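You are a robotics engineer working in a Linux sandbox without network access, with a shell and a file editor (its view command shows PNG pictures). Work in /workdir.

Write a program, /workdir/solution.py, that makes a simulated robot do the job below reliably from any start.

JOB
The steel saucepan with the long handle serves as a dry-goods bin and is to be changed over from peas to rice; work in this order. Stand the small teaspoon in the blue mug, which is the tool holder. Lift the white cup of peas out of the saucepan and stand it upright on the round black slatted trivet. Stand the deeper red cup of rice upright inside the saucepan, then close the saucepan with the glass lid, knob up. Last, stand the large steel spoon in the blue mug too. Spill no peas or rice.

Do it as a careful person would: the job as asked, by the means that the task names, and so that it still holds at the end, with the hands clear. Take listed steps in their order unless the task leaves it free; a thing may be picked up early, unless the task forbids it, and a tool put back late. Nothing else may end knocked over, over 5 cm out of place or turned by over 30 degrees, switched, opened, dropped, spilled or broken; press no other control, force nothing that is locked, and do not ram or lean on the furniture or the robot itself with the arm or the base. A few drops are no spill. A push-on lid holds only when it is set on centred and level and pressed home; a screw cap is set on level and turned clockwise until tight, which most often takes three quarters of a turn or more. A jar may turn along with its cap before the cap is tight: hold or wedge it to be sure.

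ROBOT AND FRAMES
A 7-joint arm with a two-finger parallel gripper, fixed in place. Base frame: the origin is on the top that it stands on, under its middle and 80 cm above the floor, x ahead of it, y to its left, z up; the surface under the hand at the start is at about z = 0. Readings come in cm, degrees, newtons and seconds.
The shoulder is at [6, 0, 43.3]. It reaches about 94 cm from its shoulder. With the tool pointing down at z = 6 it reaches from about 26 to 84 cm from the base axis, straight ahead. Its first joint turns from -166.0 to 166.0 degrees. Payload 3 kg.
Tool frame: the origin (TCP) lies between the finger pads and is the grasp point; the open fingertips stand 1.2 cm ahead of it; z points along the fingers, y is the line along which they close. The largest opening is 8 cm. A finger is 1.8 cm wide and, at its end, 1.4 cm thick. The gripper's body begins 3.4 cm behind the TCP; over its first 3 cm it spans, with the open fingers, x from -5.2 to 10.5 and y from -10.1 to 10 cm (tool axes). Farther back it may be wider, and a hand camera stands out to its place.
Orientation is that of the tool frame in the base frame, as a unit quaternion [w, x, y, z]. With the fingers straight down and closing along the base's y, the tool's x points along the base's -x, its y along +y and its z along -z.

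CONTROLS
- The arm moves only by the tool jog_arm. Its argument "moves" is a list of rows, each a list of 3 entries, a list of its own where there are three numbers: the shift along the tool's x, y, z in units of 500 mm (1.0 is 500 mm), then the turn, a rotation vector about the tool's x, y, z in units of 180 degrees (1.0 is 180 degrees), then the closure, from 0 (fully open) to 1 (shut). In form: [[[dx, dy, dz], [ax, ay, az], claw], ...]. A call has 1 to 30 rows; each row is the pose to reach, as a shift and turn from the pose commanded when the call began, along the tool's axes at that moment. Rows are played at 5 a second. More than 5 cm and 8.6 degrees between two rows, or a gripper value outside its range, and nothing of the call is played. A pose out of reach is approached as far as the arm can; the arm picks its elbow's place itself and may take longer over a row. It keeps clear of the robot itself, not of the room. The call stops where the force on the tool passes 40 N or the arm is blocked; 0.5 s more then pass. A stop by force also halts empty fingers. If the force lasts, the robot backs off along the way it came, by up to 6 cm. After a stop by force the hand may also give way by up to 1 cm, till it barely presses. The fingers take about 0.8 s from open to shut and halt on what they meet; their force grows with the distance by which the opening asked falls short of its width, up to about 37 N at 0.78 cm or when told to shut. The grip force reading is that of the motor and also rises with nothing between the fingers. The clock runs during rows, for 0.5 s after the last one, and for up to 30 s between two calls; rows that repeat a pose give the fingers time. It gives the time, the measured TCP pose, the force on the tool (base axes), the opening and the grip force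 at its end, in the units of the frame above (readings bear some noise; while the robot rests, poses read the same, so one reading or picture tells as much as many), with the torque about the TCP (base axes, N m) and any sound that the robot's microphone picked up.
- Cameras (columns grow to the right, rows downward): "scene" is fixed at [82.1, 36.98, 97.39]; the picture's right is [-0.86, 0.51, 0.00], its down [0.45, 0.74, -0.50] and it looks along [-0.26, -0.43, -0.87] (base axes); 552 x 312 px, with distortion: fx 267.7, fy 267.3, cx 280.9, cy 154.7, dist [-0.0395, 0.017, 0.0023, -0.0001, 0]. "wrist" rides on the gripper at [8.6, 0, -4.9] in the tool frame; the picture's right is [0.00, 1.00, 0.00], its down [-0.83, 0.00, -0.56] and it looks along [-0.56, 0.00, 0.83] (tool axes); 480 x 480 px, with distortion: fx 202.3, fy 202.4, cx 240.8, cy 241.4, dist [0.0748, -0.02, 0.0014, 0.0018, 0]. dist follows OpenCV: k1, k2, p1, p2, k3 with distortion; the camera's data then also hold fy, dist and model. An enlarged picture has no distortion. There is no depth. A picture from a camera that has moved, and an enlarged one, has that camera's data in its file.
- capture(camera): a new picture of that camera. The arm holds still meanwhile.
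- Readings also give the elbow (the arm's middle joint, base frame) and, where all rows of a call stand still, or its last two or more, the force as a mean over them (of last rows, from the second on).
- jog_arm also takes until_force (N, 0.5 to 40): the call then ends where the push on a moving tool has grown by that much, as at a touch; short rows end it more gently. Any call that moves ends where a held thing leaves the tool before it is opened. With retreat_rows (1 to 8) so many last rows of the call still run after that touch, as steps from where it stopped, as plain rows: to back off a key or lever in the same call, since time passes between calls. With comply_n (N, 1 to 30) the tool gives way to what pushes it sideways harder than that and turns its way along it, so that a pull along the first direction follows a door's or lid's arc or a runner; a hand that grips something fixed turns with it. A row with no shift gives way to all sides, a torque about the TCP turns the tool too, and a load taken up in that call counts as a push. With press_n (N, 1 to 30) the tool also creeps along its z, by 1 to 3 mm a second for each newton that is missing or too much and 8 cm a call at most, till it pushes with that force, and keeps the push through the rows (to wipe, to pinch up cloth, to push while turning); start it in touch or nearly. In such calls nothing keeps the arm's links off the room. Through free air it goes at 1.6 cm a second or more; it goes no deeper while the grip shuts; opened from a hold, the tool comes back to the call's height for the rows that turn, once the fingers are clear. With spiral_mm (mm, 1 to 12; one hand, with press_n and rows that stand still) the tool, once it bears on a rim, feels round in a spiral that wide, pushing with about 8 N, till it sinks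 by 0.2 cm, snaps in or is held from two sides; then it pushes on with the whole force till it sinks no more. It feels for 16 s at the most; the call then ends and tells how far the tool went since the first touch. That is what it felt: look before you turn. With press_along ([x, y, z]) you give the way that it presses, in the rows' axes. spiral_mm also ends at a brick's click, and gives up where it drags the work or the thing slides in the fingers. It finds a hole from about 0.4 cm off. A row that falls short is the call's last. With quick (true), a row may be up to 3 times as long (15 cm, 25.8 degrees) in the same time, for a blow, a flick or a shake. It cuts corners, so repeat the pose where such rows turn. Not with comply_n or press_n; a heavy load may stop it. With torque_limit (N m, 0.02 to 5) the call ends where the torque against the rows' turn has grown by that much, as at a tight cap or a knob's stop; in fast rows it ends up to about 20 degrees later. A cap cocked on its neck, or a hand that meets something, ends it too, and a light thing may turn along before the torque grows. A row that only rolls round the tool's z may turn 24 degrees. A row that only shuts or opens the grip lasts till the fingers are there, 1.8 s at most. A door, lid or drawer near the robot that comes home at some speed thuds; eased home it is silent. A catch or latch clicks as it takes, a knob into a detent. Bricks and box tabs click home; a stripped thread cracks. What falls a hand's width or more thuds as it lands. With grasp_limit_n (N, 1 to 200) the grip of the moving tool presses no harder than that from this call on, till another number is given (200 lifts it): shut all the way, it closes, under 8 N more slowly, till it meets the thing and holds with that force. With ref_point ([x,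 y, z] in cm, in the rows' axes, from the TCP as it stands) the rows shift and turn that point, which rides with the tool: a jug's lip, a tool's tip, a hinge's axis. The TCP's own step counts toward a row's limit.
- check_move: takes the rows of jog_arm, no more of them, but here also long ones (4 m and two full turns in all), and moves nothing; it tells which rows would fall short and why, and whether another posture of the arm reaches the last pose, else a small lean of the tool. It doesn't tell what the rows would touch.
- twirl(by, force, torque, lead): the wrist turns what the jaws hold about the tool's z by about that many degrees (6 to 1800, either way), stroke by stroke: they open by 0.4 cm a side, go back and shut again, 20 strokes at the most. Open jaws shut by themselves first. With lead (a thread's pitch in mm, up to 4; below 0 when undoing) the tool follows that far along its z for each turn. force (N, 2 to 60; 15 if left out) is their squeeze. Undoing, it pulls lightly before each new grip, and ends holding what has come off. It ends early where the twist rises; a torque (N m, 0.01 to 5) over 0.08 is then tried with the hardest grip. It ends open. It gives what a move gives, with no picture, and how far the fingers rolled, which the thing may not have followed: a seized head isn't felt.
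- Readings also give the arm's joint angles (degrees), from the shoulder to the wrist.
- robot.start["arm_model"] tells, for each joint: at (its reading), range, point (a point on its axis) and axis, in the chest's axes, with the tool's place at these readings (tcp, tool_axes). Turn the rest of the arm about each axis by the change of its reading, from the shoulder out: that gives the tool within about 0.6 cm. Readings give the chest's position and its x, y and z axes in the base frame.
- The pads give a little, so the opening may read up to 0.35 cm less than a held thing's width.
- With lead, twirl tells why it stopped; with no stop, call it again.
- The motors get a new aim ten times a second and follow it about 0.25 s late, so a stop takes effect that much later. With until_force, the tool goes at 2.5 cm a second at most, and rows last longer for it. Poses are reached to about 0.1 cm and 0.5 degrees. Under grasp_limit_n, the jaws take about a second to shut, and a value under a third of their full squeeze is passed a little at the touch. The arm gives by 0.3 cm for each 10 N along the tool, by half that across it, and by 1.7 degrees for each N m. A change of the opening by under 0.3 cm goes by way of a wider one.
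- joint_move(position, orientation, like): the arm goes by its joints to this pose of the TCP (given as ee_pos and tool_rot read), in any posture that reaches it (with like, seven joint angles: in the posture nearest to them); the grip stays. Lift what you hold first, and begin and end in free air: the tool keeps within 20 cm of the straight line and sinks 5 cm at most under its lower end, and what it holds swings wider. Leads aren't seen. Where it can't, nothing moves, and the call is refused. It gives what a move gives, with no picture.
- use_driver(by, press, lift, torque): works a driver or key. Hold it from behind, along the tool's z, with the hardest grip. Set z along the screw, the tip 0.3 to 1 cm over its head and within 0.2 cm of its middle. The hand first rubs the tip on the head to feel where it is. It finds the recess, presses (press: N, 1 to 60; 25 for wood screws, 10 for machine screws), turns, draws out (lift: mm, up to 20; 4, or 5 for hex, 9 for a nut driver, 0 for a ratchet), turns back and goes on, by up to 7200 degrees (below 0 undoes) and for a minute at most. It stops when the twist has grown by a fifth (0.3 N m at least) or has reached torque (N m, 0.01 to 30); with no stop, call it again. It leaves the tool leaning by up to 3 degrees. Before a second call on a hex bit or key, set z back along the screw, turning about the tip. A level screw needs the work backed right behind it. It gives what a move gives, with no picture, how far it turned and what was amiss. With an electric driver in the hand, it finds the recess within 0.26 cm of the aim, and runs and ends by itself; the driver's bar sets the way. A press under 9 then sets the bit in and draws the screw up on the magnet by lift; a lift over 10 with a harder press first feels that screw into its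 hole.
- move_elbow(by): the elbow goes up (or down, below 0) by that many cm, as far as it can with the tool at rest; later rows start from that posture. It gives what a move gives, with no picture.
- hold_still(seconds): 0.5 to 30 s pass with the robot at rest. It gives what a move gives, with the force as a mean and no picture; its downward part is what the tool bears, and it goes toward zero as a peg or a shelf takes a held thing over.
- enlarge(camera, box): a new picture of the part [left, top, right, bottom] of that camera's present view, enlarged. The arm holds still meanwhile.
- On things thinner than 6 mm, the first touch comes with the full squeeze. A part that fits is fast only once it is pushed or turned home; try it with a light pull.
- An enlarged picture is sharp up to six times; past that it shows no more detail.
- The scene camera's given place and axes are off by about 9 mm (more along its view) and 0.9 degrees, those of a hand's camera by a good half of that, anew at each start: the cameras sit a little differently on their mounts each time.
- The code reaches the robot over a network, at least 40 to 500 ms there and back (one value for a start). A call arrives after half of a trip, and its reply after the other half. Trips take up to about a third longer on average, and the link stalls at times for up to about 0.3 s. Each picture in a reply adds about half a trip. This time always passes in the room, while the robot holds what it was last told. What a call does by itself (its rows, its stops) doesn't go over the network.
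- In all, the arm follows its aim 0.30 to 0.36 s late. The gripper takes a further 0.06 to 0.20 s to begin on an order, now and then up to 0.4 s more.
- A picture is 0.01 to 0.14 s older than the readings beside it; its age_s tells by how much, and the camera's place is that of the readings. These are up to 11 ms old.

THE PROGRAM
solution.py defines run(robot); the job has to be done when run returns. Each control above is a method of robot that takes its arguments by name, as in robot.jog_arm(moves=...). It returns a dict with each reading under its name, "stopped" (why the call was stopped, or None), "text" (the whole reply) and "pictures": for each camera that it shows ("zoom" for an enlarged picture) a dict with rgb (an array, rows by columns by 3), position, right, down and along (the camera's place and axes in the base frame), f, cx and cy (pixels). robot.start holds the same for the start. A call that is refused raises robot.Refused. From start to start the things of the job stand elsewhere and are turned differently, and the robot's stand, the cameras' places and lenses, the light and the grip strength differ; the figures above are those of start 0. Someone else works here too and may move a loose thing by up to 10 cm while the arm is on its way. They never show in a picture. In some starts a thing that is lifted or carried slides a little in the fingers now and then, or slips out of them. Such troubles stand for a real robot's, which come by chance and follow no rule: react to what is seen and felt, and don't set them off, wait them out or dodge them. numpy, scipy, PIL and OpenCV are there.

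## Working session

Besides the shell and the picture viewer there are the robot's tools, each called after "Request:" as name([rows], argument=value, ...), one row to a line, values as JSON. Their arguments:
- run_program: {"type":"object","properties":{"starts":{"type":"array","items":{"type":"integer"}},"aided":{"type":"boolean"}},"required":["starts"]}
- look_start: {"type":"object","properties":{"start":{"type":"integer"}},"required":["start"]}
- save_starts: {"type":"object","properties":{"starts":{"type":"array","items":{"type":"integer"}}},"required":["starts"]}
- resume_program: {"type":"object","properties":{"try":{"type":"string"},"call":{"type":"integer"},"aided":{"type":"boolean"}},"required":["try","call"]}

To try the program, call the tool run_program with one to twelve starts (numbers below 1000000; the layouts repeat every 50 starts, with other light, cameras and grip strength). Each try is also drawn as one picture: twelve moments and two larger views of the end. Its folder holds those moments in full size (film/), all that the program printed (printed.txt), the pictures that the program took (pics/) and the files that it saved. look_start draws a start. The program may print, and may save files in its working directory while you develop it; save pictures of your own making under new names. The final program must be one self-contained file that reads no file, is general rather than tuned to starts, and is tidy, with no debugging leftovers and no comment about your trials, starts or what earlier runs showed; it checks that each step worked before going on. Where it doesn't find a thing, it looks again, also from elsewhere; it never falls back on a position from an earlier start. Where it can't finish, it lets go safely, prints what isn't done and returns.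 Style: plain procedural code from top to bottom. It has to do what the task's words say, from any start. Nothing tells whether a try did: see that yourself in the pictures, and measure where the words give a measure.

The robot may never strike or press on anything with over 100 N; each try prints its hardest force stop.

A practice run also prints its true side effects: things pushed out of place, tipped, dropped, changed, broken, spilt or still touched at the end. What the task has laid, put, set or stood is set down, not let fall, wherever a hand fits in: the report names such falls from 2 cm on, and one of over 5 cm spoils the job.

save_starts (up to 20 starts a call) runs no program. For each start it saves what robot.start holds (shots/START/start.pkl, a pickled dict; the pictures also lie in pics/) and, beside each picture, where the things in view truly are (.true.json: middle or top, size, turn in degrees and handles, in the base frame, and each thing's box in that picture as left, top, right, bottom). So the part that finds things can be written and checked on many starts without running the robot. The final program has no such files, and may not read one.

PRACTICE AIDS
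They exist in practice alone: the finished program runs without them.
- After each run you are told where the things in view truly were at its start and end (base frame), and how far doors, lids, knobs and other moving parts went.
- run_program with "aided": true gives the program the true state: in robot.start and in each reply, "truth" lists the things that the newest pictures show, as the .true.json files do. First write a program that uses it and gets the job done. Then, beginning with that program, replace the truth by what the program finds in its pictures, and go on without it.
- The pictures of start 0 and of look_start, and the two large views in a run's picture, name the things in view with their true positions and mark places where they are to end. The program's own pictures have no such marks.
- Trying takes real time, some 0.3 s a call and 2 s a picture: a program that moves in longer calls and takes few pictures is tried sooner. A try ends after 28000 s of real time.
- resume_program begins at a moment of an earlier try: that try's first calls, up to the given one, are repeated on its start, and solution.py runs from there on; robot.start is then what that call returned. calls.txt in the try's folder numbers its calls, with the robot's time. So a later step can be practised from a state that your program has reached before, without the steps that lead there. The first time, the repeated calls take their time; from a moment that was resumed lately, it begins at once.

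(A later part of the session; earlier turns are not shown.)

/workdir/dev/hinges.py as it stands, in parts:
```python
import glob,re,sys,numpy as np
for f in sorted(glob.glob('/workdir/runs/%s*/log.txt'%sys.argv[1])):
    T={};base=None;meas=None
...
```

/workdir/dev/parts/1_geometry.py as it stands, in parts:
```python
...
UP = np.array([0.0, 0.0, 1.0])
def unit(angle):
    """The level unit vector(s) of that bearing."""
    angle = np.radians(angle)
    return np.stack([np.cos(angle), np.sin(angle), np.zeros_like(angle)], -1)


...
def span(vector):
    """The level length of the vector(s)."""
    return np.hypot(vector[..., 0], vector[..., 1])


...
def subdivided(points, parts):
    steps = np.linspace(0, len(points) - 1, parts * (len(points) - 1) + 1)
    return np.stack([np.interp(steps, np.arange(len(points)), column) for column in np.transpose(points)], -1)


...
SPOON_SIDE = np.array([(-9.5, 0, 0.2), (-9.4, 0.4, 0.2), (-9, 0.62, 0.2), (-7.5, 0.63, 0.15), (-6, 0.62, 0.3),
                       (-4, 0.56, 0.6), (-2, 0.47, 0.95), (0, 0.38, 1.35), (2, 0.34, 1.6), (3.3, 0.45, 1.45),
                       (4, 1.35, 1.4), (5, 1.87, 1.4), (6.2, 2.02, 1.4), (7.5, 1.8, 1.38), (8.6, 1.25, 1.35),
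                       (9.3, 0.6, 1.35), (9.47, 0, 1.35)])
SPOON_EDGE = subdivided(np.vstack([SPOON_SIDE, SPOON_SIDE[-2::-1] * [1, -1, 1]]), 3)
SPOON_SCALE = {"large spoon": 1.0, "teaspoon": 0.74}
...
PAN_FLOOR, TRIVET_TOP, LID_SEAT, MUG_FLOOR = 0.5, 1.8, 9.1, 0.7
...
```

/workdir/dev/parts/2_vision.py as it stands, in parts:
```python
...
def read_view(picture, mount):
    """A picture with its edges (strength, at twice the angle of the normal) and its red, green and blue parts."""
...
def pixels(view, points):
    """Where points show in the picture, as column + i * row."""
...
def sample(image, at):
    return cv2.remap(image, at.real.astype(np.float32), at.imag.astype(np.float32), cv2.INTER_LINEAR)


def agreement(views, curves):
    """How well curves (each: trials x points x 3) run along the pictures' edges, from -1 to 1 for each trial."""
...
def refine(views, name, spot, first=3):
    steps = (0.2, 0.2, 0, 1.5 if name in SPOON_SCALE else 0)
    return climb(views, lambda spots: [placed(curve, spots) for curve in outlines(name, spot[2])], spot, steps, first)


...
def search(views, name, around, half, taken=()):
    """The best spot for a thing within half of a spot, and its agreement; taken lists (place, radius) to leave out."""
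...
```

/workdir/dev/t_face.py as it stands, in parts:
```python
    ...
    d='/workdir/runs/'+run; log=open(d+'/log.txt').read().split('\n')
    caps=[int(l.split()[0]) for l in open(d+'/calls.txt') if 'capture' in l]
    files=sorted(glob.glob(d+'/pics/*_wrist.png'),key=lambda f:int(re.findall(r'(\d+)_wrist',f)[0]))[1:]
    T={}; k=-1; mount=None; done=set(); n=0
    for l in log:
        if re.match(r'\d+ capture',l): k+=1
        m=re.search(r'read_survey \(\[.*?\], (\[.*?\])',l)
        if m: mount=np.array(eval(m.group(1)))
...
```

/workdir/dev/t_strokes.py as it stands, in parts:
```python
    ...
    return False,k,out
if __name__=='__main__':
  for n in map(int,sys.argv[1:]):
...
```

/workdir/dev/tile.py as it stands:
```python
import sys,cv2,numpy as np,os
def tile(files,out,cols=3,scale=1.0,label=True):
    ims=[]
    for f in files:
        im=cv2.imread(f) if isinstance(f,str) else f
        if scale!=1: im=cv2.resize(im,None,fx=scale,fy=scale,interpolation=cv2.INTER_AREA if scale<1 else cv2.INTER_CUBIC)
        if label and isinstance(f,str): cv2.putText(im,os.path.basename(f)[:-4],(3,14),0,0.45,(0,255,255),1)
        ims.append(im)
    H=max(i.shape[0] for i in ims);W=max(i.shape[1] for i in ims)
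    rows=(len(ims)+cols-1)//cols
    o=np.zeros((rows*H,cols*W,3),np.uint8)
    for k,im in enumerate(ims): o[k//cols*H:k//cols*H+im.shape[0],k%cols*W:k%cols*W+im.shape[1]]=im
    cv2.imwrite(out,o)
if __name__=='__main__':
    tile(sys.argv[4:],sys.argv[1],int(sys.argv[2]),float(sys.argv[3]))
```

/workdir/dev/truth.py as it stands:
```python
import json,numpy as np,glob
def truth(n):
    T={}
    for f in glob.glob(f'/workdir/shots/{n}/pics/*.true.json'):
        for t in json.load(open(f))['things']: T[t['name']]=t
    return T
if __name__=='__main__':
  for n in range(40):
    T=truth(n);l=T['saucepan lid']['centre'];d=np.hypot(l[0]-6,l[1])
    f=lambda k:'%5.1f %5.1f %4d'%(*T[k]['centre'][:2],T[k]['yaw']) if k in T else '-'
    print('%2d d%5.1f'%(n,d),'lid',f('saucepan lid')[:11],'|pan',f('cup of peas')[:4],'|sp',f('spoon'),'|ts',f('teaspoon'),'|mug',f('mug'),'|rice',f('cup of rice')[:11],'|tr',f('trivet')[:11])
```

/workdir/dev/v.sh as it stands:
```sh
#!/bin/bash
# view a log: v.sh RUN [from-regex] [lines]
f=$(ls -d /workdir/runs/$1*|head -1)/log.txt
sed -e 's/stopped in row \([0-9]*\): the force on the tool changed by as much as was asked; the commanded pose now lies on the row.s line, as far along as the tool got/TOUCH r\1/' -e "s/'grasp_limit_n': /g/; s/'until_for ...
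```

View /tmp/a.png

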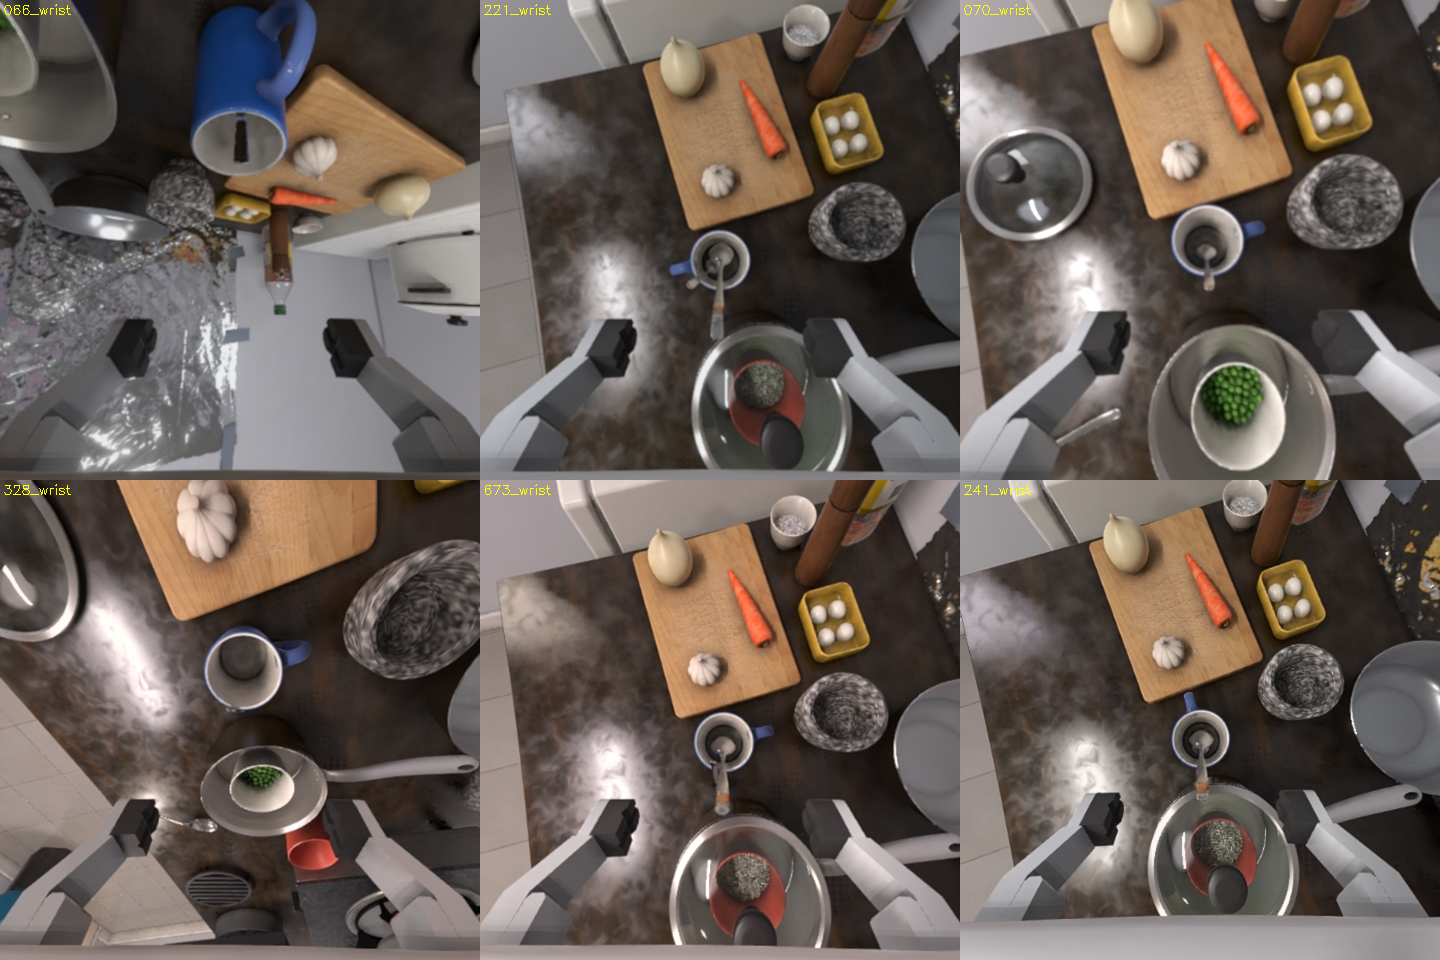

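```bash
cd /workdir; cat dev/offline.py; cat runs/066_start29/pics/066_wrist.json | head -c 900
```

```text
import sys; sys.path.insert(0,'/workdir'); sys.path.insert(0,'/workdir/dev')
import numpy as np, importlib.util
src=''.join(open(f).read() for f in sorted(__import__('glob').glob('/workdir/dev/parts/*.py')))
M={}; exec(compile(src,'parts','exec'),M); globals().update({k:v for k,v in M.items() if not k.startswith('__')})
M['arm_can']=lambda job,stops: True
M['choose']=lambda job,plans: min(plans,key=lambda p:p[0])[1] if plans else None
from truth import truth
def make(n):
    T=truth(n); c=lambda k,z=0: np.r_[T[k]['centre'][:2],z,0.]
    S={}
    S['pea cup']=c('cup of peas',.5); S['saucepan']=c('cup of peas'); S['rice cup']=c('cup of rice'); S['lid']=c('saucepan lid'); S['trivet']=c('trivet')
    S['mug']=c('mug')-1.9*np.r_[unit(np.float64(T['mug']['yaw'])),0]
    for a,b in (('large spoon','spoon'),('teaspoon','teaspoon')): S[a]=np.r_[T[b]['centre'][:2],0,T[b]['yaw']]
    across=T['saucepan']['yaw']+180.
    job=SimpleNamespace(spots=S,in_mug=[],held=None,load=None,opening=8.,attempt=0,tool=pose([60,0,40],45),edge=np.r_[S['saucepan'][:3]+32.85*unit(np.float64(across)),across])
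    S['mug'][3]=T['mug']['yaw']; job.mugyaw=T['mug']['yaw']
    return job
def after_cups(job):
    S=job.spots; S.pop('teaspoon',0); job.in_mug=['teaspoon']
    S['pea cup']=np.r_[S['trivet'][:2],1.8,0]; S['rice cup']=np.r_[S['saucepan'][:2],.5,0]
def after_lid(job): job.spots['lid']=np.r_[job.spots['saucepan'][:2],9.1,0]
def way(job,name):
    if plan_pinch(job,name): return '.'
    return 'd' if plan_slide_to_pinch(job,name) else 'X'
{"position": [67.19, -4.82, 21.52], "right": [0.8649, 0.502, 0.0023], "down": [0.1217, -0.2141, 0.9691], "along": [0.487, -0.838, -0.2464], "f": 202.3, "cx": 240.8, "cy": 241.4, "fy": 202.4, "dist": [0.0748, -0.02, 0.0014, 0.0018, 0], "model": "radial", "age_s": 0.034}
```

```bash
cd /workdir; cat > dev/t_inmug.py <<'E'
import sys,glob,re,json,subprocess,pickle; sys.path.insert(0,'/workdir/dev')
from offline import *
def load(f):
    p=json.load(open(f[:-4]+'.json')); p={k:(np.array(v) if isinstance(v,list) and k!='dist' else v) for k,v in p.items()}
    p['rgb']=cv2.imread(f)[...,::-1].copy(); return p
def data():
  for d in sorted(glob.glob('/workdir/runs/0[56]*_start*')):
    try: lines=open(d+'/log.txt').read().split('\n')
    except: continue
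    caps=[int(l.split()[0]) for l in open(d+'/calls.txt') if 'capture' in l]
    files=sorted(glob.glob(d+'/pics/*_wrist.png'),key=lambda f:int(re.findall(r'(\d+)_wrist',f)[0]))[1:]
    if len(caps)!=len(files): continue
    mount=mug=None; k=0
    for i,l in enumerate(lines):
        m=re.search(r'read_survey \(\[.*?\], (\[.*?\])',l)
        if m: mount=np.array(eval(m.group(1)))
        m=re.search(r"search \('mug', (\[.*?\]), ([0-9.]+)",l)
        if m and float(m.group(2))>.42: mug=np.array(eval(m.group(1)))
        if re.match(r'\d+ withdraw<stand_spoon',l) and re.match(r'\d+ capture',lines[i+1]) and mount is not None:
            c=int(lines[i+1].split()[0]); m=re.search(r"search \('([a-z ]+)'",lines[i+2])
            if m and c in caps: yield d[14:], m.group(1), files[caps.index(c)], mount, mug, files[:7]
def leaning(mug, name, trials):
    """azimuth at the rim, foot along and aside"""
    side = SPOON_EDGE[SPOON_EDGE[:,0]<2.1]
    half = np.vstack([SPOON_SIDE[8:0:-1], SPOON_SIDE[:9]*[1,-1,1]]); half=subdivided(half,3)*SPOON_SCALE[name]
    out = unit(trials[:,0]); left=unit(trials[:,0]+90)
    foot = mug[:3]+MUG_FLOOR*UP+trials[:,1:2]*out+trials[:,2:3]*left
    rim = mug[:3]+3.45*out+9.4*UP
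    up=(rim-foot); up/=np.linalg.norm(up,axis=1)[:,None]
    return foot[:,None]+(9.47*SPOON_SCALE[name]-half[:,:1])*up[:,None]+half[:,1:2]*left[:,None]
def score(view,mug,name):
    trials=np.array(list(product(np.arange(0,360,2.),np.arange(-2.5,2.1,.5),np.arange(-2,2.1,.4))))
    s=agreement([view],[leaning(mug,name,trials)])
    return round(float(s.max()),2), trials[s.argmax()].round(1).tolist()
if __name__=='__main__':
  for d,name,f,mount,mug,first in data():
    v=read_view(load(f),mount)
    print(d,name[:3],'h%.0f off%.0f'%(v.place[2],span(v.place-mug[:3])),score(v,mug,name),'other',score(v,mug,'large spoon')[0] if name=='teaspoon' else '',f[-13:-10])
E
python3 dev/t_inmug.py 2>&1 | tail -100
```

```text
050_start0 tea h33 off2 (0.09, [146.0, 2.0, -2.0]) other 0.1 088
050_start0 lar h26 off14 (0.43, [102.0, 2.0, -1.6]) other  225
050_start12 tea h33 off2 (0.34, [214.0, 2.0, -0.0]) other 0.16 084
050_start20 tea h32 off2 (0.1, [124.0, 2.0, 2.0]) other 0.11 067
050_start20 lar h36 off1 (0.27, [340.0, -1.5, -0.4]) other  201
050_start23 tea h32 off2 (0.32, [174.0, 2.0, 2.0]) other 0.17 068
050_start23 lar h36 off1 (0.41, [340.0, -2.0, -0.0]) other  317
050_start4 tea h20 off25 (0.19, [348.0, 2.0, 0.8]) other 0.31 191
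050_start4 lar h37 off1 (0.4, [320.0, 0.0, -0.8]) other  521
050_start6 tea h33 off2 (0.34, [166.0, 2.0, -0.0]) other 0.22 065
050_start6 lar h37 off1 (0.29, [348.0, -2.0, -0.0]) other  242
051_start12 tea h33 off3 (0.43, [212.0, 1.5, -0.0]) other 0.17 148
051_start12 lar h37 off0 (0.43, [212.0, 1.5, -0.0]) other  515
051_start14 tea h32 off2 (0.29, [166.0, 1.5, -0.0]) other 0.17 108
051_start14 lar h26 off13 (0.43, [344.0, -2.0, -0.0]) other  625
051_start27 tea h32 off3 (0.31, [184.0, 2.0, 2.0]) other 0.17 083
051_start5 tea h22 off16 (0.34, [120.0, 0.0, -0.0]) other 0.32 086
055_start10 tea h21 off15 (0.31, [264.0, -1.0, -2.0]) other 0.25 088
055_start10 lar h36 off1 (0.16, [74.0, 2.0, -0.8]) other  265
055_start3 tea h34 off3 (0.41, [164.0, 1.0, -0.0]) other 0.15 068
055_start3 lar h37 off2 (0.48, [166.0, 1.0, -0.0]) other  223
055_start5 tea h33 off2 (0.31, [180.0, 2.0, 2.0]) other 0.14 092
055_start7 tea h34 off2 (0.37, [164.0, 1.5, -0.0]) other 0.2 066
055_start7 lar h37 off2 (0.34, [166.0, 1.5, -0.0]) other  355
055_start8 tea h22 off22 (0.31, [206.0, -2.0, 0.4]) other 0.16 065
055_start8 lar h37 off2 (0.38, [162.0, 0.0, -0.0]) other  346
055_start9 tea h33 off3 (0.37, [164.0, 1.5, -0.0]) other 0.16 103
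055_start9 lar h26 off13 (0.42, [344.0, -1.0, -0.0]) other  253
056_start11 tea h31 off2 (0.41, [158.0, 1.5, -0.0]) other 0.12 105
056_start11 lar h36 off1 (0.47, [160.0, 1.5, -0.0]) other  258
056_start13 tea h32 off2 (0.37, [342.0, -2.0, 0.4]) other 0.21 065
056_start13 lar h36 off2 (0.42, [350.0, -2.5, 0.4]) other  238
056_start15 tea h32 off3 (0.55, [144.0, 0.0, -0.0]) other 0.24 592
056_start15 lar h37 off2 (0.46, [166.0, -0.5, 0.4]) other  719
056_start16 tea h33 off3 (0.39, [164.0, 1.5, -0.0]) other 0.15 068
056_start16 lar h37 off2 (0.42, [164.0, 1.5, -0.0]) other  237
056_start17 tea h33 off3 (0.31, [136.0, 1.5, -0.0]) other 0.16 077
056_start17 lar h37 off2 (0.51, [156.0, 0.0, -0.4]) other  278
056_start18 tea h33 off3 (0.37, [166.0, 1.5, -0.0]) other 0.13 067
056_start21 tea h34 off3 (0.42, [166.0, 1.5, -0.0]) other 0.23 064
056_start22 tea h25 off14 (0.35, [158.0, -2.5, -0.8]) other 0.4 071
056_start22 lar h36 off2 (0.43, [166.0, 1.5, -0.0]) other  348
056_start24 tea h33 off3 (0.34, [144.0, 1.5, -0.0]) other 0.13 070
056_start24 lar h36 off1 (0.46, [158.0, 0.5, -0.0]) other  229
056_start25 tea h33 off1 (0.28, [208.0, 1.5, -0.0]) other 0.21 069
056_start25 lar h37 off2 (0.32, [210.0, 2.0, -0.0]) other  370
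056_start26 tea h32 off3 (0.43, [154.0, 1.5, -0.0]) other 0.22 089
056_start26 lar h36 off2 (0.33, [156.0, 2.0, -0.4]) other  250
056_start5 tea h33 off3 (0.37, [164.0, 1.5, -0.0]) other 0.15 083
058_start14 tea h32 off2 (0.29, [166.0, 1.5, -0.0]) other 0.17 117
058_start14 lar h36 off1 (0.31, [166.0, 1.5, -0.0]) other  704
058_start18 tea h33 off3 (0.32, [178.0, 2.0, 2.0]) other 0.14 067
058_start18 lar h37 off1 (0.43, [166.0, 1.5, -0.0]) other  367
058_start21 tea h33 off3 (0.46, [166.0, 1.0, -0.0]) other 0.21 106
058_start21 lar h38 off1 (0.36, [170.0, 1.0, 0.8]) other  261
058_start25 tea h33 off3 (0.31, [224.0, 2.0, 2.0]) other 0.23 069
058_start25 lar h36 off2 (0.34, [32.0, -0.5, -0.0]) other  370
061_start32 tea h33 off3 (0.51, [174.0, 1.0, -0.0]) other 0.2 116
061_start32 lar h36 off1 (0.55, [166.0, 1.5, -0.0]) other  630
062_start27 tea h33 off3 (0.37, [164.0, 1.5, -0.0]) other 0.18 130
062_start28 tea h34 off3 (0.41, [170.0, 1.5, -0.0]) other 0.16 089
063_start27 tea h33 off2 (0.09, [18.0, 2.0, 2.0]) other 0.19 188
063_start28 tea h34 off3 (0.4, [184.0, 2.0, 2.0]) other 0.16 124
063_start28 lar h38 off1 (0.35, [168.0, 1.5, -0.4]) other  947
064_start27 tea h33 off3 (0.4, [162.0, 1.5, -0.0]) other 0.21 080
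064_start27 lar h36 off2 (0.33, [172.0, 0.5, 0.4]) other  941
064_start37 tea h32 off1 (0.44, [172.0, 1.5, -0.0]) other 0.18 126
064_start37 lar h36 off2 (0.48, [172.0, 1.5, -0.0]) other  924
066_start15 tea h33 off3 (0.34, [144.0, 1.0, -0.0]) other 0.14 156
066_start15 lar h37 off2 (0.4, [164.0, 0.0, 0.4]) other  297
066_start29 tea h21 off15 (0.36, [38.0, -2.5, -0.4]) other 0.36 066
066_start29 lar h36 off1 (0.49, [166.0, -0.5, 0.4]) other  221
066_start30 tea h32 off1 (0.39, [338.0, -2.0, 0.4]) other 0.19 109
066_start30 lar h37 off4 (0.41, [344.0, 0.0, 0.8]) other  343
066_start33 tea h33 off2 (0.47, [164.0, 2.0, -0.0]) other 0.2 100
066_start33 lar h37 off2 (0.4, [166.0, 1.5, -0.0]) other  897
066_start34 tea h32 off3 (0.44, [164.0, 0.5, -0.0]) other 0.15 070
066_start34 lar h26 off12 (0.3, [182.0, -1.0, 2.0]) other  232
066_start35 tea h32 off2 (0.47, [170.0, 1.0, 0.4]) other 0.2 138
066_start35 lar h36 off1 (0.45, [170.0, 1.0, 0.4]) other  303
066_start36 tea h30 off6 (0.42, [326.0, 2.0, -2.0]) other 0.19 328
066_start36 lar h37 off1 (0.51, [164.0, 1.0, -0.0]) other  673
066_start38 tea h33 off2 (0.45, [160.0, 1.5, -0.0]) other 0.18 083
066_start38 lar h37 off1 (0.34, [164.0, 1.5, -0.0]) other  241
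066_start39 tea h33 off3 (0.32, [176.0, 2.0, 2.0]) other 0.13 126
066_start39 lar h37 off2 (0.37, [162.0, 1.5, -0.0]) other  295
066_start5 tea h21 off18 (0.56, [124.0, -1.0, 0.4]) other 0.3 209
066_start5 lar h37 off1 (0.47, [168.0, 0.5, 0.4]) other  850
```

```bash
cd /workdir; cat dev/slips.sh; for d in runs/0[456]*_start*; do n=$(grep -c 'slipped' $d/printed.txt 2>/dev/null); if [ "${n:-0}" -gt 0 ]; then echo "$(basename $d): $(grep slipped $d/printed.txt | sed 's/Trouble: the //; s/ slipped out of the fingers.//' | tr '\n' ',') @ $(grep -E 'left the tool' $d/log.txt | awk '{print $2}' | tr '\n' ' ')"; fi; done
```

```text
#!/bin/bash
for r in "$@"; do echo "== $r"; /workdir/dev/v.sh $r read_survey 3000 260 | grep -E '^[0-9]* (grip<pinch|pinch_lightly.* f[0-9]|take_spoon<[a-z_]* \[)|left the tool|its limit' | sed -E 's/ F \[[^]]*\]//; s/; the commanded pose is now the measured one//; s/stopped in//; s/<[a-z_]*//; s/the held thing //; s/\(the readings.*stop\)//; s/ \[[-0-9.]*,[-0-9.]*,/ [z /' | cut -c1-130; done
040_start14: the large spoon slipped out of the fingers, @ 
041_start14: the large spoon slipped out of the fingers, @ pinch_lightly<take_spoon walk_lid<<module> 
041_start19: the large spoon slipped out of the fingers, @ walk_lid<<module> 
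045_start14: Trying again: the large spoon, @ walk_lid<fetch_lid 
045_start19: Trying again: the large spoon, @ walk_lid<fetch_lid 
045_start31: Trying again: the teaspoon, @ stand_spoon 
049_start31: large spoon,large spoon,large spoon, @ travel<line_up travel<line_up 
050_start4: teaspoon,lid,large spoon, @ travel<line_up travel<line_up travel<line_up 
051_start12: teaspoon, @ take_spoon<stand_spoon 
051_start27: large spoon,large spoon, @ 
051_start5: large spoon,large spoon,large spoon,large spoon,large spoon,large spoon,large spoon,large spoon, @ take_spoon<walk_lid pinch_lightly<take_spoon take_spoon<walk_lid pinch_lightly<take_spoon take_spoon<walk_lid take_spoon<walk_lid 
052_start5: 17.6 4 0: g:w3.53 f5 c(8.3,0.4) r8.26 t4 | TROUBLE the large spoon slipped out of the fingers,18.3 4 0: g:w3.14 f3 c(8.8,0.4) r8.79 t0 | TROUBLE the large spoon slipped out of the fingers,18.8 4 0: g:w0.0 f9 c(10.5,0.4) r10.54 t17 | TROUBLE the large spoon slipped out of the fingers,17.6 4 0.5: g:w3.52 f5 c(8.3,0.9) r8.31 t5 | TROUBLE the large spoon slipped out of the fingers,18.3 8 0: g:w0.03 f0 c(10.4,0.3) r10.45 t14 | TROUBLE the large spoon slipped out of the fingers, @ <module><_run_code <module><_run_code <module><_run_code 
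054_start21: 16.6 0: g:w3.91 r7.15 t0|TROUBLE the large spoon slipped out of the fingers,16.9 0.5: g:w3.88 r7.49 t0|TROUBLE the large spoon slipped out of the fingers,16.6 1.0: g:w0.51 r6.84 t17|TROUBLE the large spoon slipped out of the fingers, @ <module><_run_code <module><_run_code <module><_run_code 
055_start9: teaspoon, @ 
056_start11: teaspoon, @ 
056_start15: teaspoon, @ pinch_lightly<take_spoon travel<line_up 
056_start21: pea cup, @ travel<line_up 
056_start5: large spoon,large spoon,large spoon,large spoon,large spoon, @ touch<lay_down walk_lid<fetch_lid walk_lid<fetch_lid take_spoon<walk_lid pinch_lightly<take_spoon pinch_lightly<take_spoon pinch_lightly<take_spoon pinch_lightly<take_spoon pinch_lightly<take_spoon pinch_lightly<take_spoon 
058_start14: large spoon, @ pinch_lightly<take_spoon walk_lid<fetch_lid pinch_lightly<take_spoon 
061_start32: teaspoon, @ travel<line_up 
061_start5: teaspoon, @ 
063_start27: teaspoon, @ take_spoon<stand_spoon 
063_start28: teaspoon, @ take_spoon<stand_spoon 
064_start37: teaspoon, @ 
066_start30: teaspoon,pea cup, @ take_spoon<stand_spoon travel<line_up 
066_start33: teaspoon,lid, @ take_spoon<stand_spoon take<close_saucepan 
066_start35: teaspoon, @ travel<line_up 
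066_start36: teaspoon, @ travel<line_up 
066_start5: teaspoon,teaspoon, @ take_spoon<stand_spoon pinch_lightly<take_spoon pinch_lightly<take_spoon pinch_lightly<take_spoon pinch_lightly<take_spoon 
```

```bash
cd /workdir; cat > dev/t_inmug2.py <<'E'
from t_inmug import *
rows=[]
for d,name,f,mount,mug,first in data():
    v=read_view(load(f),mount)
    if span(v.place-mug[:3])>7 or name!='teaspoon': continue
    mug=refine([v],'mug',mug)[0]
    g=v.given['rgb'].astype(np.float32).mean(2)
    az=np.arange(0,360,3.)
    pts=np.stack([mug[:3]+3.45*unit(az)+z*UP for z in (8.5,7.5,6.5,5.5,4.5)])
    b=sample(g,pixels(v,pts))
    big=cv2.resize(v.given['rgb'],None,fx=1,fy=1); c=pixels(v,mug[:3]+9*UP); x,y=int(c.real),int(c.imag)
    rows.append(cv2.resize(big[y-50:y+50,x-50:x+50,::-1],None,fx=2,fy=2,interpolation=cv2.INTER_CUBIC)); cv2.putText(rows[-1],d[:3]+d[9:],(2,14),0,.45,(0,255,255),1)
from tile import tile
tile(rows[-32:],'/tmp/a.png',8)
E
cd dev; python3 t_inmug2.py
```

```text
(no output)
```

View /tmp/a.png

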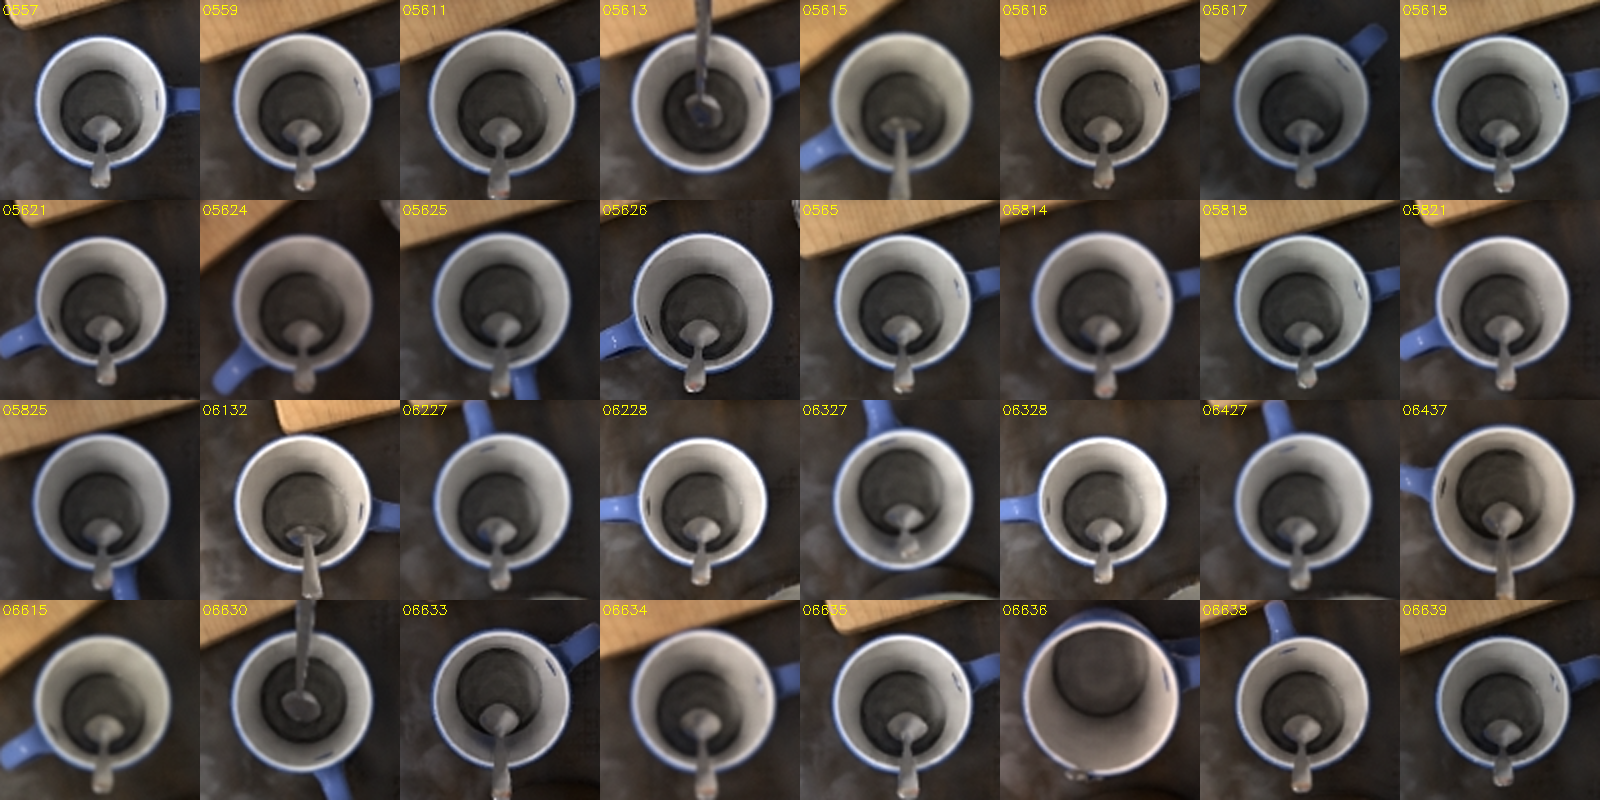

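```bash
cd /workdir; python3 - <<'E'
import glob,re
out={'tea':[], 'lar':[]}
for d in sorted(glob.glob('runs/0[56]*_start*')):
    try: L=open(d+'/log.txt').read().split('\n')
    except: continue
    z=h=None
    for i,l in enumerate(L):
        m=re.search(r'plan_into_mug \[\[.*?\], \[[-0-9.]+, [-0-9.]+, ([0-9.]+)',l)
        if m: z=float(m.group(1))
        m=re.search(r'measure_hinge (\[.*?\])',l)
        if m: h=m.group(1)
        m=re.match(r'\d+ touch<stand_spoon .*?\[[-0-9.]+, [-0-9.]+, ([0-9.]+)\].* w ([0-9.]+).*changed by as much',l)
        if m and z: out['tea' if float(m.group(2))<.95 else 'lar'].append((round(float(m.group(1))-z,2),d[5:8]+d[14:],h))
for k,v in out.items():
    print(k,[(a,b) if h in('[58.0, 3.2, 0.0]','[58.0, 4.2, 0.0]') else (a,b,h) for a,b,h in sorted(v)])
E
```

```text
tea [(-1.13, '05611'), (-1.1, '05615'), (-1.05, '05127'), (-0.87, '05821'), (-0.64, '0665'), (-0.54, '05622', '[75.5, 2.95, 0.0]'), (-0.5, '05626', '[57.3, 2.95, 1.0]'), (-0.49, '06634'), (-0.47, '06635'), (-0.44, '06638'), (-0.41, '0565'), (-0.31, '05621'), (-0.31, '06227'), (-0.3, '05616'), (-0.27, '0555'), (-0.27, '06615'), (-0.26, '06437', '[80.4, 3.25, 0.5]'), (-0.25, '05814'), (-0.23, '0557'), (-0.23, '05618'), (-0.22, '05825'), (-0.19, '05510'), (-0.19, '0559'), (-0.18, '06228'), (-0.17, '05114'), (-0.17, '0553'), (-0.17, '06427'), (-0.14, '05613', '[62.9, 4.15, 0.0]'), (-0.12, '06639'), (-0.1, '05617'), (-0.1, '05624'), (-0.1, '06328'), (-0.07, '05112'), (-0.06, '0558'), (-0.06, '05818'), (-0.04, '06629'), (-0.02, '05625', '[65.7, 3.4, -0.5]'), (0.04, '0515'), (0.07, '06633', '[76.2, 3.55, 0.5]'), (0.17, '0506', None), (0.25, '05020', None), (0.35, '05023', None), (0.42, '05012', None), (0.43, '0500', None), (0.6, '0504', None), (1.18, '06327', '[76.2, 4.45, -1.0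]'), (1.27, '06630', '[67.1, 5.2, 1.0]'), (1.27, '06636', '[90.9, 5.35, 1.5]'), (1.28, '06132', '[58.0, 4.75, 0.0]'), (2.1, '06636', '[84.6, 5.35, 1.0]'), (2.12, '06636', '[77.6, 5.35, 1.5]'), (2.17, '06636', '[76.2, 5.35, 1.5]'), (2.31, '06327', '[62.2, 5.35, 0.5]'), (4.66, '05615', '[49.6, 4.9, -0.5]')]
lar [(-1.18, '05821', '[62.9, 3.25, 0.5]'), (-0.8, '05613'), (-0.8, '06132'), (-0.36, '06638'), (-0.33, '06635'), (-0.33, '06636'), (-0.28, '0500', None), (-0.27, '05617'), (-0.26, '0553'), (-0.26, '06615'), (-0.25, '05615'), (-0.23, '05510'), (-0.23, '06629'), (-0.21, '05616'), (-0.21, '06427'), (-0.21, '06633'), (-0.2, '0557'), (-0.2, '05624'), (-0.17, '05825'), (-0.15, '0558'), (-0.15, '05625'), (-0.15, '06634'), (-0.15, '06639'), (-0.12, '06630', '[47.5, 4.15, 0.5]'), (-0.11, '06328'), (-0.1, '05611'), (-0.08, '06437'), (-0.07, '05622'), (-0.07, '05626'), (-0.06, '0665'), (-0.04, '0559'), (-0.02, '05814'), (0.1, '05114'), (0.12, '05818', '[65.0, 4.45, 0.5]'), (0.28, '05112', '[63.6, 4.6, 0.5]'), (0.41, '0506', None), (0.52, '05023', None), (0.56, '05020', None), (0.57, '0504', None), (2.94, '05613')]
```

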